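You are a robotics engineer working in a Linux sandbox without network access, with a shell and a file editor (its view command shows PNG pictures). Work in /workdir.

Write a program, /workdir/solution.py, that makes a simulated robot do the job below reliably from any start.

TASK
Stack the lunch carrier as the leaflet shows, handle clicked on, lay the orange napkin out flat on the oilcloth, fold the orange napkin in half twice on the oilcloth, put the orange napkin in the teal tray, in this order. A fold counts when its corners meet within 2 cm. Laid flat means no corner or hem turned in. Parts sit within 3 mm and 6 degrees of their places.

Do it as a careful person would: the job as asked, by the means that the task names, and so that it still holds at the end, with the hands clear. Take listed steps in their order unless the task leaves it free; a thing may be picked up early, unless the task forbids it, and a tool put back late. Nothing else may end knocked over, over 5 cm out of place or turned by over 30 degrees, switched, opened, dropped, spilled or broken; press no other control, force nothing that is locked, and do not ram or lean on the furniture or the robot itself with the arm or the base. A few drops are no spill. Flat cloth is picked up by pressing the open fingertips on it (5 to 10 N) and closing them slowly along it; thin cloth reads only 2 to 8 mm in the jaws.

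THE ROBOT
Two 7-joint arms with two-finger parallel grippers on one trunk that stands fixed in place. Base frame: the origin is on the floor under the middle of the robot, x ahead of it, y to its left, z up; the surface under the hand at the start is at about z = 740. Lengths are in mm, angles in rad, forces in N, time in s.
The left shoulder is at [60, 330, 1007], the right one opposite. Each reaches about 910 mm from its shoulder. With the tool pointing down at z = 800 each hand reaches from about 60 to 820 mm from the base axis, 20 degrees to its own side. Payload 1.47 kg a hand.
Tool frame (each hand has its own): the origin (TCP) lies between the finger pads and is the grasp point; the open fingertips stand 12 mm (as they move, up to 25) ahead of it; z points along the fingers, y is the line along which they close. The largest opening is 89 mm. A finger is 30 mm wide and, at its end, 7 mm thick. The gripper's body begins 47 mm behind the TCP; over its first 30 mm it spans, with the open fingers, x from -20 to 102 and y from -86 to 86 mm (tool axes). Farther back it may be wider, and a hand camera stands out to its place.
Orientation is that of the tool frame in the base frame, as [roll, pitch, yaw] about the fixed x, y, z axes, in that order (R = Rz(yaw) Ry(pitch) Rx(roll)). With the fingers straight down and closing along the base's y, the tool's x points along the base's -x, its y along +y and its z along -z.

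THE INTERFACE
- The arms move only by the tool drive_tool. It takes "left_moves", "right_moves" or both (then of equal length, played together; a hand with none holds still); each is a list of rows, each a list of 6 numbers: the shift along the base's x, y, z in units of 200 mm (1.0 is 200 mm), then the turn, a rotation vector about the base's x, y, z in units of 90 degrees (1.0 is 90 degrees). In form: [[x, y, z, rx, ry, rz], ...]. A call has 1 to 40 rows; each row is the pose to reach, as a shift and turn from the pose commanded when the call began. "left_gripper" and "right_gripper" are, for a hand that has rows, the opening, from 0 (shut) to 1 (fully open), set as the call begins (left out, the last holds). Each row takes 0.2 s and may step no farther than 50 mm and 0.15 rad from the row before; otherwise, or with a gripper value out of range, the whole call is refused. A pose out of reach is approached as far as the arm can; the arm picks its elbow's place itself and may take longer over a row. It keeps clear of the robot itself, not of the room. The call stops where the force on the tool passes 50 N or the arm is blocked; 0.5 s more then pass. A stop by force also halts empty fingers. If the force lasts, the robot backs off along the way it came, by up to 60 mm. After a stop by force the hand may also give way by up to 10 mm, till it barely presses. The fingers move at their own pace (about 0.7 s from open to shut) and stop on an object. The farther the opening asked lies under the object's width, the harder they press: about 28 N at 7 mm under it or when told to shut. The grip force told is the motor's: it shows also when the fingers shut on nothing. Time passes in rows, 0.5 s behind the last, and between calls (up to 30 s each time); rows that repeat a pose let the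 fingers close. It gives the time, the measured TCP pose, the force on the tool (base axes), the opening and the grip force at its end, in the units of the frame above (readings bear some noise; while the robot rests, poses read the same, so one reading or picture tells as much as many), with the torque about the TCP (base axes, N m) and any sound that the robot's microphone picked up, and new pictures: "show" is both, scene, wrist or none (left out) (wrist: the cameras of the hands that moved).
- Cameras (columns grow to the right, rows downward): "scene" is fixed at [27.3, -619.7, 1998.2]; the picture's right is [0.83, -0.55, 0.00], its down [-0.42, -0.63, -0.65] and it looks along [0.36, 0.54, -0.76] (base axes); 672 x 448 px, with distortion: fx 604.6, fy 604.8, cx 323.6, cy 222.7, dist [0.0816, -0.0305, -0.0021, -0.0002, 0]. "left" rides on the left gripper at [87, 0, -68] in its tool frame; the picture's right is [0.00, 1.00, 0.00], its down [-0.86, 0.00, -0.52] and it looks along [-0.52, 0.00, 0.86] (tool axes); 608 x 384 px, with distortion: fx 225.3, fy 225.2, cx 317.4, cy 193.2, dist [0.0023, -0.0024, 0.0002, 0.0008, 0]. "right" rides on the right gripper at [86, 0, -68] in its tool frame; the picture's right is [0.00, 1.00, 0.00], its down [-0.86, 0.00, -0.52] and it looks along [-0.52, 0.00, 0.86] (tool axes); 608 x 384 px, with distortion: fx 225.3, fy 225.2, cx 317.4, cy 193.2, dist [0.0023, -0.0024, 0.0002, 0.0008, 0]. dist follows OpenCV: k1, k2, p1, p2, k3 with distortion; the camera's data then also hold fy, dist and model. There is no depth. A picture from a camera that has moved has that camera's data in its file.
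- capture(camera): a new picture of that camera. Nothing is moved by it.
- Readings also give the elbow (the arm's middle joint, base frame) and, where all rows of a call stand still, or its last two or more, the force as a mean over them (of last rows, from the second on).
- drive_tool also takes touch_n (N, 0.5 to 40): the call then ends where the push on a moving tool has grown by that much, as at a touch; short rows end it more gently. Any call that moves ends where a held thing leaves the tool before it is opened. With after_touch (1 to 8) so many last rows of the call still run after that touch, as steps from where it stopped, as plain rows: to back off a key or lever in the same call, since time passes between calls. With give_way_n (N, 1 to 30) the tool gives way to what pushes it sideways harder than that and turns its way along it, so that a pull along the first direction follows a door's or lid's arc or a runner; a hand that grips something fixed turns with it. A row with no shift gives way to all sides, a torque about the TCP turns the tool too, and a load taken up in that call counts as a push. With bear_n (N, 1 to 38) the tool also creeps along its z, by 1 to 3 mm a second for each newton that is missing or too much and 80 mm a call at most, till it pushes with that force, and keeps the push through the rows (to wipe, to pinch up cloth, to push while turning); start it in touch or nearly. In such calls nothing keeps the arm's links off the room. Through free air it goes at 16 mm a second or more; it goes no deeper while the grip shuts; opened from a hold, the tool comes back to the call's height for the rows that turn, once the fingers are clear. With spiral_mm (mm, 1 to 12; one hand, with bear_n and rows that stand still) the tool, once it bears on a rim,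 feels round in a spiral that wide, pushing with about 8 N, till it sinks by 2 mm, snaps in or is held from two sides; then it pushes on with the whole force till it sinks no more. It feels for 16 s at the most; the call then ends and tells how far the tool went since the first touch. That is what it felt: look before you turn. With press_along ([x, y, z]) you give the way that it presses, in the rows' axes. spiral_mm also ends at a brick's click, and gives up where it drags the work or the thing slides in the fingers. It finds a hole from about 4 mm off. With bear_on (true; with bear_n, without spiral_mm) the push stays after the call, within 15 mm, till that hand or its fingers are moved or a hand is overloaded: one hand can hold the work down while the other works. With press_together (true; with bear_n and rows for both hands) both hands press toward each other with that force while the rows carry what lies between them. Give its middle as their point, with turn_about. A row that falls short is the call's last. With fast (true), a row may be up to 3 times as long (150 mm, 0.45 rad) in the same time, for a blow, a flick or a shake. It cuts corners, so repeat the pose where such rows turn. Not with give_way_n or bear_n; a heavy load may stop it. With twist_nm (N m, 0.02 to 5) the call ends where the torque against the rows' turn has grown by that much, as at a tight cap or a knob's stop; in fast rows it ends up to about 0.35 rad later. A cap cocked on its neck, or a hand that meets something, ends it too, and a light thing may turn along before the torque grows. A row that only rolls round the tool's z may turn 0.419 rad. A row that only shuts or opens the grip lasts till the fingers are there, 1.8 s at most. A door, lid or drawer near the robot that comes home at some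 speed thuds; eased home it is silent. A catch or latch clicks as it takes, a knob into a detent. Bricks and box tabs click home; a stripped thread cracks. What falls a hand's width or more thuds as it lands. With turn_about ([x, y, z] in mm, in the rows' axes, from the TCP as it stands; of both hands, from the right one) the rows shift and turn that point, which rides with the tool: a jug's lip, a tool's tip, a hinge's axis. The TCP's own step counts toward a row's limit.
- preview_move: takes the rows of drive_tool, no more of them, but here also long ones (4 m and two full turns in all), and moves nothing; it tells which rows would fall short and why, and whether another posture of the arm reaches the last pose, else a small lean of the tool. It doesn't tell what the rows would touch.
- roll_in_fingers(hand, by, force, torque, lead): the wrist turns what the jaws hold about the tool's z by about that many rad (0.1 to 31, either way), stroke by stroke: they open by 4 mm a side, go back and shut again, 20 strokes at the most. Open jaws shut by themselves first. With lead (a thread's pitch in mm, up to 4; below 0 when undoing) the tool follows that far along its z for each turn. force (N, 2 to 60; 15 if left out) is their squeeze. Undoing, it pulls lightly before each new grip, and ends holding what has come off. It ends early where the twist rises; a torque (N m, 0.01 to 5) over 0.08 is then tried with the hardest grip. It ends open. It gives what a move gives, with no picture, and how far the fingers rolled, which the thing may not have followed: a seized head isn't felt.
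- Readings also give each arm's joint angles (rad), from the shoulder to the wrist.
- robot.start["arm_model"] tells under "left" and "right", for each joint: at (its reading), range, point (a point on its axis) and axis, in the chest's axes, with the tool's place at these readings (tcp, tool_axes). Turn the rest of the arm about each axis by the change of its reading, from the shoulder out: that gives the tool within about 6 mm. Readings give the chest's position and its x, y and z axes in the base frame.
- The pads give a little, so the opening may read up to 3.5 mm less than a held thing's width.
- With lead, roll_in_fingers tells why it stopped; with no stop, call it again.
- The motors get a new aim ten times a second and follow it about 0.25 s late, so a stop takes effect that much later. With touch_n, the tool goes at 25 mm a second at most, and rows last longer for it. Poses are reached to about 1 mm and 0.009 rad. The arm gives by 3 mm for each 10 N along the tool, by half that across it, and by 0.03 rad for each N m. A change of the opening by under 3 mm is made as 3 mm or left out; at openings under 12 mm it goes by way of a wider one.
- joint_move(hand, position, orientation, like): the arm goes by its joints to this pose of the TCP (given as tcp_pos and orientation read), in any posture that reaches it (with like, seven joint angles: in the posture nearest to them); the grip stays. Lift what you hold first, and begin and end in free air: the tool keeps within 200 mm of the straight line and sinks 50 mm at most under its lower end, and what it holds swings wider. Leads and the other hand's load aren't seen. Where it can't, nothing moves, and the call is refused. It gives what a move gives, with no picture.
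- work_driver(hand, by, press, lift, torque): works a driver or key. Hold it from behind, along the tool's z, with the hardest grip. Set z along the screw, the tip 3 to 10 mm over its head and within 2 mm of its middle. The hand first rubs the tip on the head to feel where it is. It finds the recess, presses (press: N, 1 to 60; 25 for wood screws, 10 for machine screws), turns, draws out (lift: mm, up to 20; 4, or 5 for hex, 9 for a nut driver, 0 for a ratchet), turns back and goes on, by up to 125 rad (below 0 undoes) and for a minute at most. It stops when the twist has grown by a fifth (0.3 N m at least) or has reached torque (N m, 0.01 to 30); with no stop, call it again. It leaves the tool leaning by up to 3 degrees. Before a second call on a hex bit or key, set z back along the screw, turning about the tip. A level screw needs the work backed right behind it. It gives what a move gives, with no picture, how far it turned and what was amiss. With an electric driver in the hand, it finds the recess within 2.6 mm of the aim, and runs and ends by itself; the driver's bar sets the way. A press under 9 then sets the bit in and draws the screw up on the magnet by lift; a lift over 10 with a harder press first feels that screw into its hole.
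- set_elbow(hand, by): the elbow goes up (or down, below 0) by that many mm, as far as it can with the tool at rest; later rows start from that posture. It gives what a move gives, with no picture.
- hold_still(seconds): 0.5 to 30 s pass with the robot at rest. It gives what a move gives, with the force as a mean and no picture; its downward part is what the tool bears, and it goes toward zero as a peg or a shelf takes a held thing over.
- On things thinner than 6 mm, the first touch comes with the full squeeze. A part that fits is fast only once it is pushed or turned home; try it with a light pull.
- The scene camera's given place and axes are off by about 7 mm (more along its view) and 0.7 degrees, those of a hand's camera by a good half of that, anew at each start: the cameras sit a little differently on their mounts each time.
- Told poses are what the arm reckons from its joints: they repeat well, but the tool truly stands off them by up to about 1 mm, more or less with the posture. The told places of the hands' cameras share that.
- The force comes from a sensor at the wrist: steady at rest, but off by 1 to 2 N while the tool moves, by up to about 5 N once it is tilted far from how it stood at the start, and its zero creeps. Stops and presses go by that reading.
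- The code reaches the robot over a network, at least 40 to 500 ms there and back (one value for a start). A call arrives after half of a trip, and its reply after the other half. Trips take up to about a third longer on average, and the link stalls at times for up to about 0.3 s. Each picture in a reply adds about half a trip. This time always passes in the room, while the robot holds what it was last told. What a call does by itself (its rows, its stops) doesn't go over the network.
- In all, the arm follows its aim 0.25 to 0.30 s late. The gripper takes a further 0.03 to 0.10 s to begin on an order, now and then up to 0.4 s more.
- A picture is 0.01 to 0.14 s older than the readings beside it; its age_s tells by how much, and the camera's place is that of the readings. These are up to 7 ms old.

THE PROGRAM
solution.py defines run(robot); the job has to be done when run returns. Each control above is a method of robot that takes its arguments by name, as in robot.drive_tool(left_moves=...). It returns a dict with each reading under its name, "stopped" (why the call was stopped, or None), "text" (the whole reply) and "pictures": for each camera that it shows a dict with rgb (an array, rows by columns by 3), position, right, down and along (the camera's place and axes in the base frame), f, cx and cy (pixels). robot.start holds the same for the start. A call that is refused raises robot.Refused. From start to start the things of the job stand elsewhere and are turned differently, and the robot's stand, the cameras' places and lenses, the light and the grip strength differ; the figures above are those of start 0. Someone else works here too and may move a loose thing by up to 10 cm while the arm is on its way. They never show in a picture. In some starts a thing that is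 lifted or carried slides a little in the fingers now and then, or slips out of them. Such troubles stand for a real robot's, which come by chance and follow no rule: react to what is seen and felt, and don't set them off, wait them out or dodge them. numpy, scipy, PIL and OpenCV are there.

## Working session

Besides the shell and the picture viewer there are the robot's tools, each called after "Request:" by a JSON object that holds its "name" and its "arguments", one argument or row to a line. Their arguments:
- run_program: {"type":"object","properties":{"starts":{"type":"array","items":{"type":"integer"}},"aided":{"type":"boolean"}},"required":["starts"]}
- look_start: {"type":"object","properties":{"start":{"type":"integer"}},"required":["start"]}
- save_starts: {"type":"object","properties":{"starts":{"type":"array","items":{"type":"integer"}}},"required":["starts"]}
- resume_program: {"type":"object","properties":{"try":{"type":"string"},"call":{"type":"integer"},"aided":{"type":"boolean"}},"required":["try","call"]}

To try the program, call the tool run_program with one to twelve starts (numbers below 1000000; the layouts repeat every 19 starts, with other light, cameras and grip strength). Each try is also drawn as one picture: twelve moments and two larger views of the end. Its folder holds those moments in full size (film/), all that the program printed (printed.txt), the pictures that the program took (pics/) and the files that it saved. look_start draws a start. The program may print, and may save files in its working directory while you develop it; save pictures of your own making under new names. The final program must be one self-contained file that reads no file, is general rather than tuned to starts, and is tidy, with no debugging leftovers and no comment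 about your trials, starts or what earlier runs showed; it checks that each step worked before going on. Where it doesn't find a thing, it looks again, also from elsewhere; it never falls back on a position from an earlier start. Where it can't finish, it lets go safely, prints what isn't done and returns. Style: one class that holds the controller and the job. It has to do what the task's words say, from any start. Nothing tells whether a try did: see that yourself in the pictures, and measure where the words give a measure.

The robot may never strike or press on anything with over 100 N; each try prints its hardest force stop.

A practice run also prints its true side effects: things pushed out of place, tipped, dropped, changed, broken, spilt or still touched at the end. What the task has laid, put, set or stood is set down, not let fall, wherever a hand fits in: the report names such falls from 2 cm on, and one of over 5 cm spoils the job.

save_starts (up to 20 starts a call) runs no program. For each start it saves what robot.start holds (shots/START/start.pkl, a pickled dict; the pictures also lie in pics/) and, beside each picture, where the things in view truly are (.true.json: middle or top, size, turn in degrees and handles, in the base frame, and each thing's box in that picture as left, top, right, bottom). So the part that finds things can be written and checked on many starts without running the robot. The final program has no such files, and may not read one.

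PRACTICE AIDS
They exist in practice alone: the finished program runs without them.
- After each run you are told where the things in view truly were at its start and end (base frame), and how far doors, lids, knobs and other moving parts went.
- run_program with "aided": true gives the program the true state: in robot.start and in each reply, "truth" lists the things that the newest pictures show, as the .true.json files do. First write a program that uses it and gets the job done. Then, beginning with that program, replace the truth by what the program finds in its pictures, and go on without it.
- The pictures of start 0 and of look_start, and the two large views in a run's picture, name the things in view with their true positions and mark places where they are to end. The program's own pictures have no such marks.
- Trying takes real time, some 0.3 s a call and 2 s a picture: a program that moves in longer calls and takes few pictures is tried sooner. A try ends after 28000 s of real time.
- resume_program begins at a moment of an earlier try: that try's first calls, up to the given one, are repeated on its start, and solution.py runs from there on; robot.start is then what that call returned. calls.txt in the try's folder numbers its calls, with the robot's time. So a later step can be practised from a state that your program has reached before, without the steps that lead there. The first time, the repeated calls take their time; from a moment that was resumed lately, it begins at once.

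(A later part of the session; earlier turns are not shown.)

```bash
cd /workdir && cat src/60_cloth.py src/70_handling.py
```

```text
    # ---------------------------------------------------------------- seeing the napkin

    def on_oilcloth(self, points, margin=0.0):
        return (abs(apply(inverse(self.oilcloth), points)[..., :2]) < OILCLOTH_HALF - margin).all(-1)

    def cloth_in(self, view, z=TABLE + 2):
        """The napkin in a picture, as a mask over a level, with its outline; None if it isn't there."""
        spots, colours, seen = self.top_view(view, z)
        red, blue, _ = self.tints(colours)
        seen &= spots[..., 0] > TABLE_EDGE - 4
        # This mix of tints is the same on the napkin's orange and on its pale stripes, and lower on the table.
        plaid = 0.39 * np.exp(red) + 0.61 * np.exp(blue)
        wood = seen & (red > 0.08) & (red < 0.36) & (blue > -0.62) & (blue < -0.28)
        if not wood.any():
            return None
        plaid -= np.median(plaid[wood])
        orange = ndimage.binary_opening(seen & (plaid > 0.03) & (plaid < 0.2) & (red > np.median(red[wood]) + 0.21))
        if orange.sum() < 200:
            return None
        apart = 2 * ndimage.distance_transform_edt(~orange)
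        bare = seen & (apart > 20) & self.on_oilcloth(spots, 2)
        nearest = tuple(ndimage.distance_transform_edt(~bare, return_distances=False, return_indices=True))
        ground = np.minimum(ndimage.median_filter(plaid, 9)[nearest], 0) * self.on_oilcloth(spots, 2)
        mask = seen & (apart < 24) & (plaid < 0.25) & (orange | (plaid > (ground + np.median(plaid[orange])) / 2))
        mask = ndimage.binary_opening(ndimage.binary_fill_holes(ndimage.binary_closing(mask)), np.ones((5, 5)))
        for blob in self.blobs(mask, 1000):
            if 0.12 < orange[blob].mean() < 0.8:
                blob = ndimage.binary_fill_holes(ndimage.binary_dilation(blob, mask=plaid > ground / 2 + 0.04))
                border = max(cv2.findContours(blob.astype(np.uint8), cv2.RETR_EXTERNAL, cv2.CHAIN_APPROX_NONE)[0], key=len)
                hidden = ndimage.binary_dilation(blob, iterations=3) & ~seen & (spots[..., 0] > TABLE_EDGE)
                return SimpleNamespace(spots=spots, mask=blob, red=red, whole=not hidden.any(),
                                       outline=spots[border[:, 0, 1], border[:, 0, 0]])
        return None

    def cover(self, cloth, points):
        """How much of each of these points the napkin covers, from 0 to 1."""
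        return self.pick(cloth.mask.astype(np.float32), (points - cloth.spots[0, 0])[..., 1::-1] / 2)

    @staticmethod
    def bends(cloth, reach=36):
        """For each point of the outline: the angle that the cloth fills there, and the way into it."""
        offsets = grid(*[np.arange(-reach, reach + 1, 2)] * 2, 0)
        disc = (norm(offsets) <= reach) & (norm(offsets) > reach / 3)
        cells = tuple(np.round((cloth.outline - cloth.spots[0, 0]) / 2).astype(int).T[:2])
        sums = [cv2.filter2D(cloth.mask.astype(np.float32), -1, disc * weight, borderType=cv2.BORDER_CONSTANT)[cells]
                for weight in (360 / disc.sum(), *np.moveaxis(offsets, -1, 0))]
        return sums[0], unit(np.column_stack(sums[1:]))

    @staticmethod
    def squares(cloth):
        """The plaid's orange squares that show about whole, as (middle, heading of a side, area)."""
        def blur(values, sigma):
            return ndimage.gaussian_filter(values * cloth.mask, sigma)

        rise = cloth.red - blur(cloth.red, 9) / np.maximum(blur(1.0, 9), 1e-3)
        along_x, along_y = np.gradient(cloth.red)
        grain = blur((along_x + 1j * along_y) ** 4 / (along_x ** 2 + along_y ** 2 + 1e-4), 4)
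        labels, count = ndimage.label(ndimage.binary_opening(cloth.mask & (rise > 0), np.ones((3, 3))))
        found = []
        for label in range(1, count + 1):
            own = labels == label
            points, angle = cloth.spots[own], np.degrees(np.angle(grain[own].sum())) / 4
            sides = np.sqrt(12) * (points @ turn(UP, angle)).std(0)[:2]
            if 14 < sides.min() and sides.max() < 34 and 4 * len(points) > 330:
                found.append((points.mean(0), angle, 4.0 * len(points)))
        return found

    def facets(self, cloth):
        """Stretches of unbroken plaid, the largest first: each maps (column, row) to a square."""
        left, facets = sorted(self.squares(cloth), key=lambda square: abs(square[2] - SQUARE ** 2)), []
        while left:
            facet, queue = {(0, 0): left.pop(0)}, [(0, 0)]
            for i, k in queue:
                middle, angle, _ = facet[i, k]
                for quarter, key in enumerate(((i + 1, k), (i, k + 1), (i - 1, k), (i, k - 1))):
                    for n, (other, own, area) in enumerate(left):
                        change = wrap(own - angle, 90)
                        along, across = ((other - middle) @ turn(UP, angle + change / 2 + 90 * quarter))[:2]
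                        if key not in facet and abs(change) < 20 and 24 < along < 47 and abs(across) < 9:
                            facet[key] = other, angle + change, area
                            queue.append(key)
                            del left[n]
                            break
            facets.append(facet)
        return sorted(facets, key=len, reverse=True)

    def margin(self, cloth, square, quarter):
        """How far a straight edge of the napkin runs from a square's middle on one side; nan if none is near."""
        out, side = turn(UP, square[1] + 90 * quarter).T[:2]
        depths = self.cover(cloth, square[0] + grid(np.arange(0.5, 40), (-8, 0, 8), 0) @ [out, side, UP]).sum(0)
        return depths.mean() if np.ptp(depths) < 6 and 10 < depths.mean() < 30 else np.nan

    def follow(self, cloth, point, along, inward):
        """The point up to which the napkin's edge runs on straight from a point of it."""
        line = point + np.arange(0, 240, 3)[:, None] * along
        straight = (self.cover(cloth, line + 8 * inward) > 0.5) & (self.cover(cloth, line - 10 * inward) < 0.5)
        return line[max(int(np.cumprod(straight).sum()), 1) - 1] + 1.5 * along

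    def hems(self, cloth):
        """The edges of the napkin that run along its plaid; a fold may look like one.

        Each has points with the cloth to their left, their distances from the first one, the share of it that has
        a hem's margin, and how many of its ends are corners.
        """
        hems = []
        for facet, quarter in product(self.facets(cloth), range(4)):
            rows = {}
            for key, square in facet.items():
                margin = self.margin(cloth, square, quarter)
                if margin > 0:
                    out = toward(square[1] + 90 * quarter)
                    rows.setdefault(key[quarter % 2], []).append((square[0] + margin * out, out, margin))
            for row in (row for row in rows.values() if len(row) > 1):
                along = np.cross(UP, unit(sum(out for _, out, _ in row)))
                points = np.array(sorted((point for point, _, _ in row), key=lambda point: point @ along))
                ends = []
                for near, sense in ((points[:3][::-1], 1), (points[-3:], -1)):
                    way = unit(near[-1] - near[0])
                    ends.append(self.follow(cloth, near[-1], way, sense * np.cross(way, UP)))
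                points = np.vstack([ends[0], points, ends[1]])
                marks = np.r_[0, np.cumsum(norm(np.diff(points, axis=0)))]
                true = (abs(vec(*(margin for _, _, margin in row))[:, None] - HEM_MARGINS) < 3.5).sum(0).max()
                hems.append(SimpleNamespace(points=points, marks=marks, along=along, true=min(true * PLAID_PITCH / marks[-1], 1)))
        for hem in hems:
            hem.corners = [any(abs(hem.along @ other.along) < 0.4 and norm(hem.points[end] - other.points[-1 - end]) < 36
                               for other in hems) for end in (0, -1)]
        return hems

    def sheet(self, cloth):
        """The middles of all squares as an array if the whole plaid shows, else None.

        With it come the margins of the outer squares, side by side: those of the last and first row and column.
        """
        facet = next(iter(self.facets(cloth)), {})
        if len(facet) != SQUARES ** 2 or (np.ptp(list(facet), axis=0) != SQUARES - 1).any():
            return None
        keys = np.array(sorted(facet)).reshape(SQUARES, SQUARES, 2)
        middles = np.array([[facet[tuple(key)][0] for key in row] for row in keys])
        sides = keys[-1], keys[:, -1], keys[0], keys[:, 0]
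        return SimpleNamespace(middles=middles, margins=np.array(
            [[self.margin(cloth, facet[tuple(key)], quarter) for key in side] for quarter, side in enumerate(sides)]))

    # ---------------------------------------------------------------- handling cloth

    def tips(self, hand):
        return apply(self.pose(hand), self.tip_length(self.gap(hand)) * UP)

    def tips_at(self, point, rotation):
        """The tool pose that has the shut fingertips' middle over a point and their lowest edge at its height."""
        return point + FINGER_HALF_WIDTH * abs(rotation[2, 0]) * UP - self.tip_length(0) * rotation[:, 2], rotation

    def obstacles(self):
        """The posts of the carrier, and of the tray's rim."""
        sides = [box_corners(np.linspace(-1, 1, 16), (-1, 1), [0]) @ turn(UP, angle) for angle in (0, 90)]
        rim = apply(self.tray, (TRAY_HALF - 3) * np.vstack(sides))
        return np.vstack([self.posts(), [(x, y, 4, TABLE + TRAY_HEIGHT) for x, y, _ in rim]])

    def apart(self, pose, other, gap):
        """Least distance between two grippers."""
        boxes, points = self.hand_model(gap)
        own = apply(chain(inverse(other), pose), points)[:, None]
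        return norm(own - np.clip(own, boxes.min(-1), boxes.max(-1))).min()

    def is_clear(self, hand, pose, gap, posts):
        """Whether the gripper and the forearm at a pose stay off the posts."""
        forearm = [pose[0] - TOOL_LENGTH * pose[1][:, 2]] + [
            self.wrist(hand, pose) + k * unit(SHOULDER[hand] - self.wrist(hand, pose)) for k in range(0, 300, 40)]
        return self.room(np.array(forearm), posts) > 50 and self.clearance(pose, gap, posts) > 8

    def stance(self, hand, point, yaw, posts, other=None, pinching=False, least=0):
        """The pose with the fingertips at a point that leans as little as may be; None if there is none.

        It keeps off the posts and the other hand's pose. For pinching, both fingertips are level.
        """
        gap, inward = PINCH_GAP + 6 if pinching else 0, heading(SHOULDER[hand] - point)
        sides = sorted((yaw, yaw + 180) if pinching else inward + np.arange(0, 360, 30), key=lambda a: abs(wrap(a - inward)))
        for lean in range(least, 41 if pinching else 46, 5):
            for side in sides if lean else sides[:1]:
                pose = self.tips_at(point, turn(toward(side + 90), lean) @ facing(yaw))
                if (self.spare_reach(hand, pose) > 10 and self.spare_twist(hand, pose) > 14
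                        and self.wrist(hand, pose)[0] > 190 and self.is_clear(hand, pose, gap, posts)
                        and (not other or min(self.apart(pose, other, gap), self.apart(other, pose, gap)) > 22)):
                    return pose
        return None

    def stances(self, points, yaws, posts, pinching=False):
        """A stance for each hand, leaning as little as may be; None if there are none."""
        options = []
        for least in (0, 10, 20, 30) if RIGHT in points else (0,):
            found = {}
            for hand in sorted(points, reverse=True):
                found[hand] = self.stance(hand, points[hand], yaws[hand], posts, found.get(RIGHT), pinching, least * (hand == RIGHT))
            if all(found.values()):
                options.append(found)
            if not found.get(RIGHT) or options and found[LEFT] and found[LEFT][1][2, 2] < found[RIGHT][1][2, 2] + 0.01:
                break
        return min(options, key=lambda found: max(pose[1][2, 2] for pose in found.values()), default=None)

    def plan_lay(self, grips, ends, way, drop):
        """Poses to pinch the napkin, hang it up and lay it down toward a direction; None if there are none.

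        Ends are the fingertips' last places, and drop is how far the napkin hangs down from them.
        """
        posts = self.obstacles()
        first, last = np.mean([grip.held for grip in grips.values()], 0), np.mean(list(ends.values()), 0)
        swing = wrap(heading(ends[LEFT] - last) - heading(grips[LEFT].held - first)) if RIGHT in grips else 0

        def through(middles, yaws, shares=1, pinching=False):
            poses = {hand: [] for hand in grips}
            for middle, share in zip(middles, shares * np.ones(len(middles))):
                step = self.stances({hand: middle + turn(UP, (share - 1) * swing) @ (ends[hand] - last) for hand in grips},
                                    {hand: yaws[hand] + share * swing for hand in grips}, posts, pinching)
                if not step:
                    return None
                for hand in grips:
                    poses[hand].append(step[hand])
            return poses

        def twists_through_stop(hand, yaw):
            return any(abs(wrap(yaw + share * swing - heading(grips[hand].held + share * (ends[hand] - grips[hand].held)
                                                              - SHOULDER[hand]))) < 14 for share in np.linspace(0, 1, 15))

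        for sides in product((90, -90), repeat=len(grips)):
            yaws = {hand: grips[hand].angle + side for hand, side in zip(grips, sides)}
            if any(twists_through_stop(hand, yaws[hand]) for hand in grips):
                continue
            pinch = self.stances({hand: grip.point for hand, grip in grips.items()}, yaws, posts, True)
            rest = pinch and through([last + 5 * UP], yaws, pinching=self.ironing)
            for run in drop + vec(100, 60, 20) * drop / 275 if rest else ():
                hang, shares = last - run * way + (drop + 25) * UP, np.linspace(0, 1, 3 + int(abs(swing) / 30))
                lift = through([at_height(first + share * (hang - first), TABLE + (drop + 25) * min(0.5 + 2 * share, 1))
                                for share in shares], yaws, shares)
                back, high = self.landing[0]
                lay = lift and through([last + (share * (run + back) - run) * way + ((drop + 16 - high) * height + high) * UP
                                        for share, height in LAY_PATH], yaws)
                if lay:
                    rest = {hand: [shifted(poses[0], x * way + (z - 5) * UP) for x, z in self.landing[1:]] for hand, poses in rest.items()}
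                    return SimpleNamespace(grips=grips, pinch=pinch, lift=lift, lay=lay, rest=rest, stretch=0, way=way,
                                           outward={hand: turn(UP, swing) @ (grip.point - grip.held) for hand, grip in grips.items()})
        return None

    def pinch(self, hand, pose, slide):
        """Press the open fingertips on the cloth and close them along it, while the hand slides so far."""
        pose = shifted(pose, FINGER_HALF_WIDTH * np.clip(4 * pose[1][2, 0], -1, 1) * at_height(pose[1][:, 0], 0))
        above = shifted(pose, 22 * UP)
        self.travel(hand, self.within_reach(hand, shifted(pose, 100 * UP)), gap=PINCH_GAP)
        if self.move(hand, shifted(pose, 50 * UP), above, step=25, rest=1) or self.error(hand, above) > 6:
            raise RuntimeError(f"the {hand} hand can't get down to the napkin")
        self.move(hand, shifted(pose, -8 * UP), touch_n=3, step=10)
        self.rub({hand: slide}, (PINCH_GAP, 28, 16, 0), 6)
        return self.gap(hand)

    def rub(self, slides, gaps, force):
        """Press the fingertips on the table and take them through some openings, while the hands slide so far."""
        for gap, share in zip(gaps, np.diff(gaps, prepend=gaps[0]) / (gaps[-1] - gaps[0])):
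            rows = {hand + "_moves": [[*(share * slide / 200), 0, 0, 0]] * 2 for hand, slide in slides.items()}
            self.drive(**rows, **{hand + "_gripper": gap / FULL_GAP for hand in slides}, bear_n=force, press_along=[0, 0, -1])

    def release(self, hands):
        """Open the fingers on the cloth and lift them off."""
        self.move_both({hand: [self.pose(hand)] for hand in hands}, {hand: PINCH_GAP + 4 for hand in hands}, rest=1)
        self.move_both({hand: [self.within_reach(hand, shifted(self.pose(hand), z * UP)) for z in (30, 120)]
                        for hand in hands})

    def draw_taut(self, plan):
        """Move the left hand aside till the hanging napkin pulls, and keep it so far out for the rest of a plan."""
        start = self.pose(LEFT)
        self.shift(LEFT, plan.stretch * Y, touch_n=3, step=15)
        gain = (self.pose(LEFT)[0] - start[0]) * Y - 10 * Y
        self.move(LEFT, shifted(start, gain))
        for poses in (plan.lay, plan.rest):
            poses[LEFT] = [shifted(pose, gain) for pose in poses[LEFT]]

    def lay(self, plan, layers=(1.5, 30)):
        """Carry out a plan; layers is the range of openings that a good pinch leaves."""
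        hands = []
        try:
            for hand in sorted(plan.pinch, reverse=True):
                hands.append(hand)
                grip = plan.grips[hand]
                if not layers[0] < self.pinch(hand, plan.pinch[hand], grip.held - grip.point) < layers[1]:
                    self.misses.append(grip.point)
                    raise RuntimeError(f"the {hand} hand didn't get a good hold of the napkin")
            self.misses = []
            for poses, options in ((plan.lift, dict(step=35, rest=8)), (plan.lay, dict(step=145, fast=True, rest=1)),
                                   (plan.rest, dict(step=12, rest=1))):
                if self.move_both(poses, **options) or any(self.error(hand, poses[hand][-1]) > 25 for hand in hands):
                    self.move_both(plan.rest, step=30)
                    raise RuntimeError("the napkin couldn't be laid down as planned")
                if poses is plan.lift and plan.stretch:
                    self.draw_taut(plan)
            if self.ironing:
                self.rub({hand: plan.outward[hand] * self.ironing for hand in hands}, (0, 14, 28, 42), 3)
        finally:
            self.release(hands)
```

```bash
cd /workdir && cat src/80_napkin.py src/90_run.py && cat dev.py exp.py build.py
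```

```text
    # ---------------------------------------------------------------- the napkin's steps

    def look_down(self, target, height=1075):
        """A picture from the left hand, straight above a place."""
        self.clear_for(LEFT)
        return self.look_at(LEFT, at_height(target, TABLE) - (height - 670) / 3 * X, height, facing(180, 17), gap=0)

    def find_tray(self):
        for x, y in ((150, 300), (0, 400), (150, 100), (-50, 200)):
            spots, colours, seen = self.top_view(self.look_down(self.oilcloth[0] + (x, y, 0)), TABLE + TRAY_HEIGHT)
            red, blue, _ = self.tints(colours)
            for blob in self.blobs(seen & (red < -0.45) & (abs(blue) < 0.25), 6000):
                middle, size, angle = cv2.minAreaRect(spots[blob][:, :2].astype(np.float32))
                if abs(np.subtract(size, 2 * TRAY_HALF)).max() < 14:
                    self.tray = vec(*middle, TABLE), turn(UP, wrap(angle, 90))
                    return
        raise RuntimeError("the tray wasn't found")

    def see_napkin(self):
        """Look at the whole napkin from above."""
        places = [self.oilcloth[0] + (x, y, 0) for x, y in ((-80, 300), (-20, 20), (-100, 450), (-100, -200))]
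        for target in ([] if self.napkin is None else [self.napkin]) + places:
            for height in (1075, 1100, 1150):
                cloth = self.cloth_in(self.look_down(target, height))
                if not cloth:
                    break
                target = self.napkin = (cloth.outline.min(0) + cloth.outline.max(0)) / 2
                if cloth.whole or height == 1150:
                    return cloth
        raise RuntimeError("the napkin wasn't found")

    @staticmethod
    def grip(point, closing, slide=PINCH_GAP / 2):
        """A pinch at a point; the hand slides along its closing direction, so the finger on that side stays put."""
        point = at_height(point, TABLE)
        return SimpleNamespace(point=point, angle=heading(closing), held=point + slide * unit(closing))

    def is_sound(self, cloth, grip):
        """Whether both fingers would come down on cloth, and not where a pinch has just failed."""
        return (grip.point[0] > TABLE_EDGE + 28 and all(norm(grip.point - miss) > 15 for miss in self.misses)
                and self.cover(cloth, grip.point + np.outer((-22, 0, 22), toward(grip.angle))).min() > 0.5)

    def hem_grip(self, hem, mark, slant):
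        """A pinch so far along a hem that closes across it, or slanting along it by so many degrees."""
        before, point, after = (vec(*(np.interp(mark + k, hem.marks, values) for values in hem.points.T)) for k in (-30, 0, 30))
        inward = np.cross(UP, unit(after - before))
        depth = np.interp(abs(slant), (0, 45, 90), (26, 23, 13))
        grip = self.grip(point + depth * inward, turn(UP, -slant) @ inward)
        grip.mark, grip.depth = mark + (grip.held - grip.point) @ unit(after - before), (grip.held - point) @ inward
        return grip

    def tip_grips(self, cloth):
        """Pinches at the points where the napkin's outline stands out, the sharpest first."""
        angles, inward = self.bends(cloth)
        tips = np.nonzero((angles == ndimage.minimum_filter(angles, 15, mode="wrap")) & (angles < 175))[0]
        options = [[self.grip(cloth.outline[k] + depth * inward[k], inward[k]) for depth in (30, 48)]
                   for k in tips[np.argsort(angles[tips])]]
        return [grip for grips in options for grip in [grip for grip in grips if self.is_sound(cloth, grip)][:1]]

    def hem_holds(self, cloth):
        """Pairs of pinches on a hem, the most promising first."""
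        holds = []
        for hem in self.hems(cloth):
            length, merit = hem.marks[-1], 60 * hem.true + 30 * self.chance.random()
            if self.last_held is not None and abs(hem.points[:, 0] - self.last_held).mean() < 60:
                merit -= 150
            for a, b, slant_a, slant_b in product(*2 * [(25, 42, 70, 105, 140)], *2 * [(0, 45, 90)]):
                if length - a - b > 135:
                    grips = self.hem_grip(hem, a, slant_a), self.hem_grip(hem, length - b, -slant_b)
                    corners = hem.corners[0] and a < 50, hem.corners[1] and b < 50
                    if all(self.is_sound(cloth, grip) for grip in grips):
                        odd = (slant_a != self.style) + (slant_b != self.style)
                        holds.append((merit + (length - a - b) * (0.5 + hem.true / 2) + 50 * sum(corners) - 25 * odd, grips, corners,
                                      f"hem {length:.0f}/{hem.true:.1f} {a},{b} {slant_a},{slant_b} c{sum(corners)}"))
        return sorted(holds, key=lambda hold: -hold[0])

    def plan_hem_lay(self, grips, corners):
        """Plan a lay by two pinches on a hem that leaves the napkin in the middle of the oilcloth."""
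        span, depth = grips[1].mark - grips[0].mark - 2, (grips[0].depth + grips[1].depth) / 2
        for sense in sorted((1, -1), key=lambda sense: norm(grips[::sense][0].point - SHOULDER[RIGHT])):
            right, left = grips[::sense]
            if abs(wrap(heading(left.point - right.point) - 80)) < 110:
                spare = max(NAPKIN - 70 - span, 0) / 2
                y = 27 - span / 2 + spare * sense * (corners[1] - corners[0])
                for shift in (0, -35, -70) if spare > 15 else (0,):
                    end = self.oilcloth[0] + ((122 if sense > 0 else -184) - sense * depth, max(y + shift, -115), 0)
                    plan = self.plan_lay({RIGHT: right, LEFT: left}, {RIGHT: end, LEFT: end + span * Y}, sense * X,
                                         NAPKIN + 10 - depth + 2 * min(spare, 20))
                    if plan:
                        return plan
        return None

    def plan_tip_lay(self, grips):
        """Plan a lay by any two pinches, which are drawn apart while the napkin hangs."""
        for right, left in sorted((grips, grips[::-1]), key=lambda pair: norm(pair[0].point - SHOULDER[RIGHT])):
            end, span = self.oilcloth[0] + (-150, -100, 0), norm(left.held - right.held)
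            plan = abs(wrap(heading(left.point - right.point) - 80)) < 110 and self.plan_lay(
                {RIGHT: right, LEFT: left}, {RIGHT: end, LEFT: end + span * Y}, -X, 280)
            if plan:
                plan.stretch = max(370 - span, 0)
                return plan
        return None

    def spreading_plans(self, cloth):
        """Ways to open the napkin further, the most promising first; None stands for one that can't be done."""
        posts, tips = self.obstacles(), self.tip_grips(cloth)

        @lru_cache(None)
        def right_can(x, y, angle):
            return any(self.stance(RIGHT, vec(x, y, TABLE), angle + side, posts, pinching=True) for side in (90, -90))

        def shared(grips):
            return any(right_can(*grip.point[:2], grip.angle) for grip in grips)

        for merit, grips, corners, kind in islice((hold for hold in self.hem_holds(cloth) if hold[0] > 150 and shared(hold[1])), 30):
            self.kind = kind
            yield self.plan_hem_lay(grips, corners)
        for grips in sorted(combinations(tips, 2), key=lambda pair: 40 * self.chance.random() - norm(pair[0].held - pair[1].held)):
            if norm(grips[0].held - grips[1].held) > 130 and shared(grips):
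                self.kind = f"pair {norm(grips[0].held - grips[1].held):.0f}"
                yield self.plan_tip_lay(grips)
        depths = ndimage.distance_transform_edt(cloth.mask)
        middle = cloth.spots[np.unravel_index(depths.argmax(), depths.shape)]
        for grip in tips[:max(3 - len(self.misses), 0)] + [self.grip(middle, toward(180 * self.chance.random()))] + tips:
            self.kind = "single"
            yield self.plan_lay({LEFT: grip}, {LEFT: self.oilcloth[0] + (-90, -100, 0)}, -Y, 390)

    def flat_corners(self, cloth):
        return None

    def spread(self):
        cloth = self.see_napkin()
        if self.flat_corners(cloth):
            return True
        plan = next(filter(None, self.spreading_plans(cloth)), None)
        if not plan:
            raise RuntimeError("no hand can get at the napkin")
        if RIGHT in plan.pinch:
            self.park(LEFT)
        self.lay(plan)
        self.napkin = self.oilcloth[0] - 30 * X
        self.last_held = self.tips(LEFT)[0] + 20 * plan.way[0] if plan.way[0] else None

    def plan_fold(self, ends, middle, way):
        """Plan to lift the napkin by the ends of a line and to lay it down double, with that line at a place."""
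        for right, left in sorted((ends, ends[::-1]), key=lambda pair: norm(pair[0] - SHOULDER[RIGHT])):
            along, side = unit(left - right), abs(np.cross(way, UP))
            grips = {hand: self.grip(point, np.cross(UP, along), 0)
                     for hand, point in ((RIGHT, right + 22 * along), (LEFT, left - 22 * along))}
            half = (norm(left - right) / 2 - 23) * side
            plan = self.plan_lay(grips, {RIGHT: middle - half, LEFT: middle + half}, way, 140)
            if plan:
                return plan
        raise RuntimeError("the hands can't get at the fold")

    def first_fold_line(self, sheet):
        """The middles of the napkin's right and left hems."""
        lines = []
        for axis in (0, 1):
            margins = np.nanmedian(sheet.margins, 1)
            share = 0.5 + np.sign(margins[axis] - margins[axis + 2]) * np.ptp(HEM_MARGINS) / 2 / PLAID_PITCH
            line = (1 - share) * sheet.middles.take(3, axis) + share * sheet.middles.take(4, axis)
            lines.append([line[0] + margins[3 - axis] * unit(line[0] - line[2]), line[-1] + margins[1 - axis] * unit(line[-1] - line[-3])])
        return max(lines, key=lambda ends: abs(ends[0] - ends[1])[1])

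    @staticmethod
    def corners(cloth):
        """The corners of the four-sided figure that fits the napkin's outline, anticlockwise."""
        points = cloth.outline[:, :2]
        corners = cv2.boxPoints(cv2.minAreaRect(points.astype(np.float32)))
        for _ in range(3):
            lines = []
            for a, b in zip(corners, np.roll(corners, -1, 0)):
                along, across = ((points - a) @ turn(UP, heading(b - a))[:2, :2]).T
                own = points[(abs(along / norm(b - a) - 0.5) < 0.42) & (abs(across) < 30)]
                vx, vy, x, y = cv2.fitLine(own.astype(np.float32), cv2.DIST_HUBER, 0, 0.01, 0.01).ravel()
                lines.append((-vy, vx, vy * x - vx * y))
            crossings = np.cross(np.roll(lines, 1, 0), lines)
            corners = crossings[:, :2] / crossings[:, 2:]
        return np.column_stack([corners, np.full(4, TABLE)])

    def second_fold_line(self, cloth):
        corners = self.corners(cloth)
        middles = (corners + np.roll(corners, -1, 0)) / 2
        return min((middles[::2], middles[1::2]), key=lambda ends: norm(ends[0] - ends[1]))

    # ---------------------------------------------------------------- the job

    def attempt(self, step):
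        """Run a step and return its result; after trouble, say so and return None."""
        try:
            return step()
        except (RuntimeError, self.robot.Refused) as trouble:
            print("Trouble:", trouble)
            return None

    def achieve(self, lack, step, done, tries=5):
        """Repeat a step till a check shows that it worked; lack says what isn't done otherwise."""
        for _ in range(tries):
            self.attempt(step)
            self.free_hands()
            if self.attempt(done):
                return
        raise RuntimeError(lack)

    def free_hands(self):
        for hand in 2 * list(OTHER):
            if self.held[hand]:
                self.attempt(lambda: self.put_back(hand))

# ======================================================== development hooks
import pickle, time, traceback
np.set_printoptions(precision=1, suppress=True, linewidth=170)
class Dev(LunchJob):
    count = 0
    def __init__(self, robot):
        super().__init__(robot); self.logf = open('log.txt', 'w'); self.T = {}; self.calls = 0; self.tag = ''
        self.note_truth(robot.start)
        if MEM:
            import base64
            m, st = pickle.loads(base64.b64decode(MEM)); vars(self).update(m); self.state = {**st, **robot.start}; self.count = 0
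    def note_truth(self, r):
        self.T.update({t['name']: t for t in r.get('truth') or []})
    def log(self, *a):
        print(f"[{self.state['time_s']:.0f}]", *a, file=self.logf, flush=True)
    def memory(self):
        return {k: v for k, v in vars(self).items() if k not in ('robot', 'state', 'logf')}
    def look(self, hand):
        r = self.robot.capture(camera=hand); self.note_truth(r); pic = r['pictures'][hand]
        who = '/'.join(f.name for f in traceback.extract_stack()[-4:-1])
        pickle.dump(dict(pic=pic, hand=hand, who=who, memory=self.memory(), truth=r.get('truth'), state={k: v for k, v in self.state.items() if k not in ('pictures', 'text', 'truth')}), open(f'shot_{self.count:03d}.pkl', 'wb'))
        self.log(f'LOOK {self.count:03d}', hand, who); self.count += 1
        return self.make_view(hand, pic)
    def scene(self):
        r = self.robot.capture(camera='scene'); self.note_truth(r); return r
    def drive(self, **a):
        s = super().drive(**a); t = self.state
        who = '/'.join([f.name for f in traceback.extract_stack()[:-1] if f.name not in ('move', 'move_both', 'go', 'drive')][-2:])
        for h in (LEFT, RIGHT):
            if h + '_moves' in a:
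                self.log(who, h[0], len(a[h + '_moves']), self.pose(h)[0], 'F', self.force(h), 'gap', self.gap(h), {k: v for k, v in a.items() if not k.endswith(('moves', 'gripper'))} or '', 'STOP ' + s.split('hand):')[-1][:60] if s else '', 'j', np.array(t[h + '_joint angles']))
        extra = [l for l in t['text'].splitlines() if not l.startswith(('time_s', 'left_', 'right_', 'chest', 'left joints allow', 'right joints allow', 'stopped in row'))]
        if extra: self.log('   text:', ' | '.join(extra)[:400])
        return s
    def gauge(self, hand, views, freedom=IN_PINCH):
        h = self.held[hand]; old = h.pose
        try: super().gauge(hand, views, freedom)
        finally:
            d = chain(inverse(old), h.pose); self.log('   gauge', h.name, d[0], np.degrees(Rotation.from_matrix(d[1]).as_rotvec()), 'support %.2f' % self.support(views, chain(self.pose(hand), h.pose), SHAPES[h.name], 2))
    def spot(self, name, view):
        ok = super().spot(name, view); p = self.parts.get(name)
        self.log('   spot', name, ok, *((p[0], '%.1f' % heading(p[1][:, 0]), p[1][:, 2]) if ok else ()))
        return ok
    def tell(self, *names):
        for n in names:
            t = self.T.get(n); print(n, t and (t.get('centre'), t.get('yaw'), t.get('tilt'), t.get('foot_top_z')))
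    def track(self, name, view, *a):
        ok = super().track(name, view, *a); p = self.parts[name]; v = self.past_load(view); o = self.shape_of(name)
        self.log('   track', name, ok, p[0], '%.1f' % heading(p[1][:, 0]), 'support %.2f seen %d/%d' % (self.support([v], p, o), self.trace(v, p, o)[3].sum(), len(o.edges)))
        return ok
    def guard(self, *steps):
        try:
            for step in steps: step()
        except RuntimeError as e:
            print('FAIL', e); self.log('FAIL', e)
    def nap(self, tag='', hand=None, say=True):
        if hand: self.look(hand)
        else: self.scene()
        t = self.T['orange napkin']; c = np.array(t['own_corners'])
        line = f"{tag} {c.astype(int).tolist()} open {t['lies_open']} top {t['top_z']:.0f} gaps {self.gap(LEFT)} {self.gap(RIGHT)}".replace(', ', ',')
        self.log('NAP', line)
        if say: print(line)
        return c
    def cheat(self):
        self.scene(); self.oilcloth = vec(*self.T['oilcloth']['top']), np.eye(3)
    def props(self):
        """obstacles from the truth, as if the carrier were finished"""
        self.scene()
        for n, t in ((CARRIER, 'lunch carrier'), (RED, 'red lunch pot'), (YELLOW, 'yellow lunch pot')):
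            self.parts[n] = at_height(self.T[t]['centre'], TABLE), turn(UP, self.T[t]['yaw'] + 180)
        self.stack = [CARRIER, RED, YELLOW, LID, HANDLE, SPOON]
    def pinch(self, hand, pose, *a, **k):
        g = super().pinch(hand, pose, *a, **k); self.note += f" {hand[0]}{g}/{np.degrees(np.arccos(min(1,-pose[1][2,2]))):.0f}"; return g
    note = ''; kind = ''
    def rub(self, slides, *a):
        try: super().rub(slides, *a)
        except self.robot.Refused as e:
            self.log('REFUSED rub', e)
            for h in slides: super().rub({h: slides[h]}, *a)
    def record(self, tag):
        self.scene(); t = self.T['orange napkin']; c = np.array(t['own_corners'])
        self.log('REC', tag, '|', self.kind, '|', self.note, '| open', t['lies_open'], 'top %.0f' % t['top_z'], 'sides', norm(c - np.roll(c, -1, 0)).astype(int).tolist(), '| shot', self.count)
    def attempt(self, step):
        try: return step()
        except (RuntimeError, self.robot.Refused) as e:
            self.note += ' !' + str(e)[:60]; self.log('TROUBLE', e)
            if self.loud: print('Trouble', e)
    loud = True
    def gaps_between(self, tag):
        self.scene(); t = self.T['orange napkin']; c = np.array(t['own_corners'])
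        d = sorted(int(norm(a - b)) for a, b in combinations(c, 2))
        line = f"{tag} {self.note} d {d} top {t['top_z']:.0f} open {t['lies_open']} {(c - self.oilcloth[0]).astype(int).tolist()}".replace(', ', ',')
        self.log('FOLD', line); self.note = ''; return line
def run(robot):
    j=Dev(robot); j.ironing=0; j.landing=((-20,16),(0,5)); O=j.oilcloth[0]
    def main():
        c=j.see_napkin(); ends=j.first_fold_line(j.sheet(c)); print(np.array(ends)); j.nap('flat'); j.note=''
        plan=j.plan_fold(ends,O+(20,10,0),X); j.park(LEFT); j.lay(plan); print(j.gaps_between('f1'))
        j.napkin=O+(-50,10,0); c=j.see_napkin(); ends=j.second_fold_line(c); print(j.corners(c)-O)
        plan=j.plan_fold(ends,O+(-60,-70,0),-Y); j.park(LEFT); j.lay(plan); print(j.gaps_between('f2'))
        j.napkin=O+(-60,0,0); c=j.see_napkin()
    j.guard(main)
import glob,sys,pickle,base64
s=''.join(open(f).read() for f in sorted(glob.glob('src/*.py')))
open('job.py','w').write(s)
mem='MEM=None\n'
if len(sys.argv)>2:
    run,n=sys.argv[2],int(sys.argv[3]); sh=pickle.load(open(f'runs/{run}/shot_{n:03d}.pkl','rb'))
    mem='MEM=%r\n'%base64.b64encode(pickle.dumps((sh['memory'],sh['state'])))
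    t=sh['state']['time_s']; print([l.strip() for l in open(f'runs/{run}/calls.txt') if 'capture' in l and 0<=float(l.split()[1])-t<3], sh['who'])
if len(sys.argv)>1: s+='\n'+open('dev.py').read()+mem+open(sys.argv[1]).read()
open('solution.py','w').write(s)
```

```bash
cd /workdir && cat src/30_edges.py src/40_parts.py
```

```text
    # ---------------------------------------------------------------- fitting shapes to pictures

    def trace(self, view, pose, shape):
        """Where the camera sees a shape's edges: their points in its frame, pixels, outward normals and visibility."""
        points, tangents, width, height, end = shape.edges[:, :15].reshape(-1, 5, 3).transpose(1, 0, 2)
        eye = apply(inverse(pose), view.pose[0])
        across = np.cross(unit(points - eye), tangents)
        outward = unit(across) * np.where((across * end).sum(1) < 0, -1, 1)[:, None]
        points = points + outward * shape.edges[:, 15:16] + sum(
            half * np.sign((half * outward).sum(1))[:, None] for half in (width, height))
        pixels, ahead, outside = (self.project(view, apply(pose, points + step)) for step in (0, tangents, outward))
        normals = unit(ahead - pixels)[:, ::-1] * [-1, 1]
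        normals *= np.sign((normals * (outside - pixels)).sum(1))[:, None]
        sight = points[:, None] + unit(eye - points)[:, None] * np.arange(4, 200, 6)[:, None]
        hidden = ((norm(sight[..., :2]) < POT_RADIUS + 1) & (sight[..., 2] < shape.body_height)).any(1)
        side_on = ~end.any(1) | (abs((across * end).sum(1)) > 0.6)
        return points, pixels, normals, side_on & ~hidden & (self.pick(view.free, pixels) > 0.99)

    def edge_hits(self, view, pose, shape, span):
        """For each edge sample, the best matching pixel within span of it and how well it matches."""
        points, pixels, normals, seen = self.trace(view, pose, shape)
        offsets = np.arange(-span - 1, span + 1.1, 0.5)
        lines = pixels[:, None] + normals[:, None] * offsets[:, None]
        profiles = sum(self.pick(view.image, lines + normals[:, None, ::-1] * [-k, k]) for k in (-1, 0, 1)) / 3
        slopes = (profiles[:, 2:] - profiles[:, :-2]) / (profiles.mean((1, 2)) + 20)[:, None, None]
        red, blue = (tint[:, 2:] - tint[:, :-2] for tint in self.tints(profiles)[:2])
        strength = np.choose(shape.edges[:, 16:].astype(int),
                             [norm(slopes) / 1.7, slopes[..., 0], -1.5 * red - 0.7 * blue, red])
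        before, peak, after = strength[:, :-2], strength[:, 1:-1], strength[:, 2:]
        merit = np.maximum(peak, 0) * (peak >= before) * (peak >= after)
        best = np.arange(len(merit)), np.argmax(merit * np.exp(-0.7 * (offsets[2:-2] / span) ** 2), 1)
        bend = np.minimum(before + after - 2 * peak, -1e-6)[best]
        offset = offsets[2:-2][best[1]] + 0.25 * np.clip((before - after)[best] / bend, -1, 1)
        return SimpleNamespace(points=points, pixels=pixels + normals * offset[:, None], normals=normals, seen=seen,
                               weight=np.clip((merit[best] - 0.02) / 0.05, 0, 1) * seen)

    def support(self, views, pose, shape, span=1.0):
        """The share of a shape's visible edges that the pictures bear out."""
        hits = [self.edge_hits(view, pose, shape, span) for view in views]
        return sum(hit.weight.sum() for hit in hits) / max(sum(hit.seen.sum() for hit in hits), len(shape.edges) / 4)

    def fit_shape(self, views, pose, shape, freedom=ON_TABLE, spans=(5, 3, 2, 1.5)):
        """Refine a shape's pose; freedom is how far it may be off along and about its own axes."""
        start, x = pose, np.zeros(6)
        scale = np.r_[freedom[:3], np.radians(freedom[3:])]
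        for span in spans:
            hits = [self.edge_hits(view, nudged(start, x * scale), shape, span) for view in views]

            def misfit(trial):
                moved = nudged(start, trial * scale)
                return np.concatenate([((self.project(view, apply(moved, hit.points)) - hit.pixels) * hit.normals).sum(1)
                                       for view, hit in zip(views, hits)])

            for tolerance in (span, span / 2, span / 4):
                errors = misfit(x)
                slopes = np.column_stack([misfit(x + step) - errors for step in 1e-3 * np.eye(6)]) / 1e-3
                weights = np.concatenate([hit.weight for hit in hits]) / (1 + (errors / tolerance) ** 2)
                x = x - np.linalg.solve(slopes.T * weights @ slopes + 2 * np.eye(6), slopes.T * weights @ errors + 2 * x)
        return nudged(start, x * scale)

    def best_turn(self, views, pose, shape, angles):
        """The turn of a shape about its own z axis that the pictures bear out best."""
        poses = [(pose[0], pose[1] @ turn(UP, angle)) for angle in angles]
        scores = [self.support(views, candidate, shape, 1.5) for candidate in poses]
        return poses[np.argmax(ndimage.uniform_filter1d(scores, 3, mode="nearest"))]

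    # ---------------------------------------------------------------- finding the parts

    def tiers(self):
        return min(len(self.stack), 3)

    def carrier_edges(self):
        """The edges that show the carrier's turn, those of its round top, and the height of its body."""
        level = TIER * (self.tiers() - 1)
        marks = bar_edges(HANDLE_FOOT) if HANDLE in self.stack else rod_edges(level + 45.6 if level else 20)
        if LID not in self.stack:
            top = [rim_edges(level)]
        else:
            top = [disc_edges(level + TIER)] + [knob_edges(level + TIER)] * (HANDLE not in self.stack)
        return marks, np.vstack(top), level + POT_HEIGHT - 2

    def shape_of(self, name):
        if name != CARRIER:
            return SHAPES[name]
        marks, top, height = self.carrier_edges()
        return shape(marks, top, SOCKET.edges, body_height=height)

    def past_load(self, view):
        """The view without the part of it that the hand's load hides."""
        held = self.held[view.hand]
        if not held:
            return view
        free = np.ones_like(view.free)
        for corners in BULK[held.name]:
            pixels = self.project(view, apply(chain(view.tool, held.pose), corners))
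            cv2.fillConvexPoly(free, cv2.convexHull(pixels.astype(np.int32)), 0)
        return SimpleNamespace(**{**vars(view), "free": view.free * cv2.erode(free, np.ones((9, 9)))})

    @staticmethod
    def ring_mean(feature, inner, outer):
        """Mean of a top view's feature over a ring round each spot."""
        radius = norm(grid(np.arange(-70, 71, 2), np.arange(-70, 71, 2), 0))
        ring = (radius >= inner) & (radius <= outer)
        return cv2.filter2D(feature.astype(np.float32), -1, ring / ring.sum(), borderType=cv2.BORDER_CONSTANT)

    @staticmethod
    def peaks(spots, score, least):
        cells = (score > least) & (score == ndimage.maximum_filter(score, 25))
        return spots[cells][np.argsort(-score[cells])][:6]

    def spot_rim(self, view, name, foot):
        """An open pot standing at a height, found by its dark rim and told from the others by what is in it."""
        spots, colours, seen = self.top_view(view, foot + 52)
        light = np.log(colours[..., 0] + 8)
        groove = np.clip((ndimage.grey_closing(light, 7) - light) / 0.3, 0, 1) * seen
        score = (self.ring_mean(groove, 52, 55) - self.ring_mean(groove, 60, 64) / 2) / np.maximum(
            self.ring_mean(seen, 52, 55), 0.6)
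        for centre in self.peaks(spots, score, 0.35):
            food = seen & (norm(spots - centre) < 25)
            if food.sum() < 40:
                continue
            red, blue, _ = self.tints(np.median(colours[food], 0))
            if name == (YELLOW if red < 0.16 else RED if red + blue > 0.2 else CARRIER):
                pose = self.fit_shape([view], (at_height(centre, foot), np.eye(3)), RIM)
                if self.support([view], pose, RIM) > 0.6:
                    return pose
        return None

    def spot_lid(self, view, foot=TABLE):
        spots, colours, seen = self.top_view(view, foot + 8)
        red, blue, light = self.tints(colours)
        pale = (abs(red) < 0.14) & (blue > -0.32) & (light > 4.3) & seen
        share = [self.ring_mean(pale, *ring) / np.maximum(self.ring_mean(seen, *ring), 0.5)
                 for ring in ((34, 52), (60, 68))]
        for centre in self.peaks(spots, share[0] - share[1] / 2, 0.6):
            outline = DISC if HANDLE in self.stack else SHAPES[LID]
            pose = self.fit_shape([view], (at_height(centre, foot), np.eye(3)), outline, spans=(8, 5, 3, 2))
            knob, visible = self.colours(view, apply(pose, 28 * UP))
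            dark = visible and knob[1] < 0.65 * np.median(colours[seen & (norm(spots - centre) < 45), 1])
            knobbed = HANDLE in self.stack or dark and self.support([view], pose, KNOB, 2.5) > 0.6
            if knobbed and self.support([view], pose, outline) > 0.6:
                return pose
        return None

    def spot_pot(self, view, name):
        pose = self.spot_rim(view, name, TABLE)
        return pose and self.best_turn([view], pose, EARS, np.arange(0, 180, 1.5))

    def spot_carrier(self, view):
        level = TIER * (self.tiers() - 1)
        if LID in self.stack:
            top = self.spot_lid(view, TABLE + level + TIER)
        else:
            top = self.spot_rim(view, self.stack[-1], TABLE + level)
        if not top:
            return None
        known = self.parts.get(CARRIER, top)[1]
        whole = self.shape_of(CARRIER)
        pose = self.best_turn([view], (at_height(top[0], TABLE), known), whole, np.arange(-90, 90, 1.5))
        pose = self.fit_shape([view], pose, whole, spans=(3, 2))
        if self.edge_hits(view, pose, shape(self.carrier_edges()[0], body_height=whole.body_height), 1).weight.sum() < 30:
            return None
        sides = [pose, (pose[0], pose[1] @ turn(UP, 180))]
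        marks = [self.socket_mark(view, side, whole.body_height) for side in sides]
        if CARRIER in self.parts or max(marks) > 0.25:
            return sides[int(marks[1] > marks[0] + 0.25)]
        return None

    def strips(self, view, z, matches, length):
        """Middle and heading of each narrow patch of about this length whose tints match."""
        spots, colours, seen = self.top_view(view, z)
        red, blue, _ = self.tints(colours)
        wood = seen & (red > 0.08) & (red < 0.36) & (blue > -0.62) & (blue < -0.28)
        if not wood.any():
            return
        for blob in self.blobs(matches(red - np.median(red[wood]), blue - np.median(blue[wood])) & seen, length):
            points = spots[blob] - spots[blob].mean(0)
            along, across = np.linalg.svd(points, full_matrices=False)[2][:2]
            ends = np.percentile(points @ along, (0, 100))
            if 0.9 < np.ptp(ends) / length < 1.25 and np.ptp(points @ across) < 40:
                yield spots[blob].mean(0) + along * ends.mean(), heading(along)

    def spot_handle(self, view):
        """The handle, standing on its caps or lying on either side."""
        def reddish(red, blue):
            return (red > 0.06) & (red < 0.42) & (red + blue > 0.12)

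        for middle, yaw in self.strips(view, TABLE + 18, reddish, 154):
            options = []
            for roll, height in ((0, 22), (90, 9), (-90, 9)):
                rotation = turn(UP, yaw) @ turn(X, roll)
                pose = at_height(middle, TABLE + height) - 22 * rotation[:, 2], rotation
                pose = self.fit_shape([view], pose, BAR, self.lying(pose), (8, 5, 3, 2))
                caps = self.colours(view, apply(pose, box_corners((-71, -65, 65, 71), [0], (4, 7, 10))) + 5 * UP)
                red, blue, _ = self.tints(caps[0])
                shine = np.mean((red < 0.15) & (blue > -0.3) & caps[1]) if roll else 0.45
                if self.support([view], pose, BAR, 1.5) > 0.55:
                    options.append((shine, roll, pose))
            if options:
                return max(options)[2]
        return None

    def spot_spoon(self, view):
        for middle, yaw in self.strips(view, TABLE + 6, lambda red, blue: (red < -0.4) & (blue < 0.1), 86):
            for along in (toward(yaw), -toward(yaw)):
                pose = at_height(middle - 43 * along, TABLE + 6), axes(along, np.cross(UP, along))
                bowl, seen = self.colours(view, apply(pose, box_corners((-9, 9), [0], (116, 128, 140))))
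                red, blue, _ = self.tints(bowl)
                if np.mean((abs(red) < 0.15) & (blue > -0.3) & seen) > 0.6:
                    return self.fit_shape([view], pose, SHAPES[SPOON], self.lying(pose))
        return None

    @staticmethod
    def lying(pose):
        """How far a part that rests on the table in this pose may be off, along and about its own axes."""
        upright = abs(pose[1][2]) > 0.7
        return np.r_[np.where(upright, 0.3, 20), np.where(upright, 10, 0.02)]

    def socket_mark(self, view, pose, body_height):
        """How clearly the socket's dark mouth shows where a pose of the carrier has it."""
        hits = self.edge_hits(view, pose, shape(SOCKET.edges, body_height=body_height), 1.5)
        return np.quantile(hits.weight, 0.3)

    def spot(self, name, view):
        """Look for a part anywhere in a picture and note its pose; returns whether it was found."""
        finders = {CARRIER: self.spot_carrier, LID: self.spot_lid, HANDLE: self.spot_handle, SPOON: self.spot_spoon}
        pose = finders[name](view) if name in finders else self.spot_pot(view, name)
        if pose:
            self.parts[name] = self.fit_shape([view], pose, self.shape_of(name), self.lying(pose), (3, 2, 1.5))
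        return bool(pose)

    def track(self, name, view, least=0.58):
        """Refine a part's pose from a picture; returns whether it is still about where it was."""
        view, outline = self.past_load(view), self.shape_of(name)
        pose = self.fit_shape([view], self.parts[name], outline, np.minimum(self.lying(self.parts[name]), 2))
        there = self.support([view], pose, outline) > least
        if there:
            self.parts[name] = pose
        return there

    def notice(self, name, view):
        """Note a part's new place if a picture happens to show that it has been moved."""
        known = self.parts[name]
        if self.spot(name, view) and norm(self.parts[name][0] - known[0]) < 5:
            self.parts[name] = known

    def glance(self, name, hand, places):
        """Look for a part at each (x, y, yaw of the camera) till it is found; returns whether it was."""
        self.clear_for(hand)
        return any(self.spot(name, self.look_at(hand, vec(x, y, TABLE), 1040, facing(yaw, 20), gap=0))
                   for x, y, yaw in places)

    def around(self, name):
        """Places to look at so that a part shows beside the fingers, from several sides."""
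        return [(*(self.parts[name][0] + 60 * toward(yaw))[:2], yaw) for yaw in (180, 120, 240)]

    def search(self, name, hand=RIGHT):
        """Look for a part where it was last seen, then all over the table."""
        if not self.glance(name, hand, (self.around(name) if name in self.parts else []) + SEARCH_VIEWS):
            raise RuntimeError(f"the {name} wasn't found")
```

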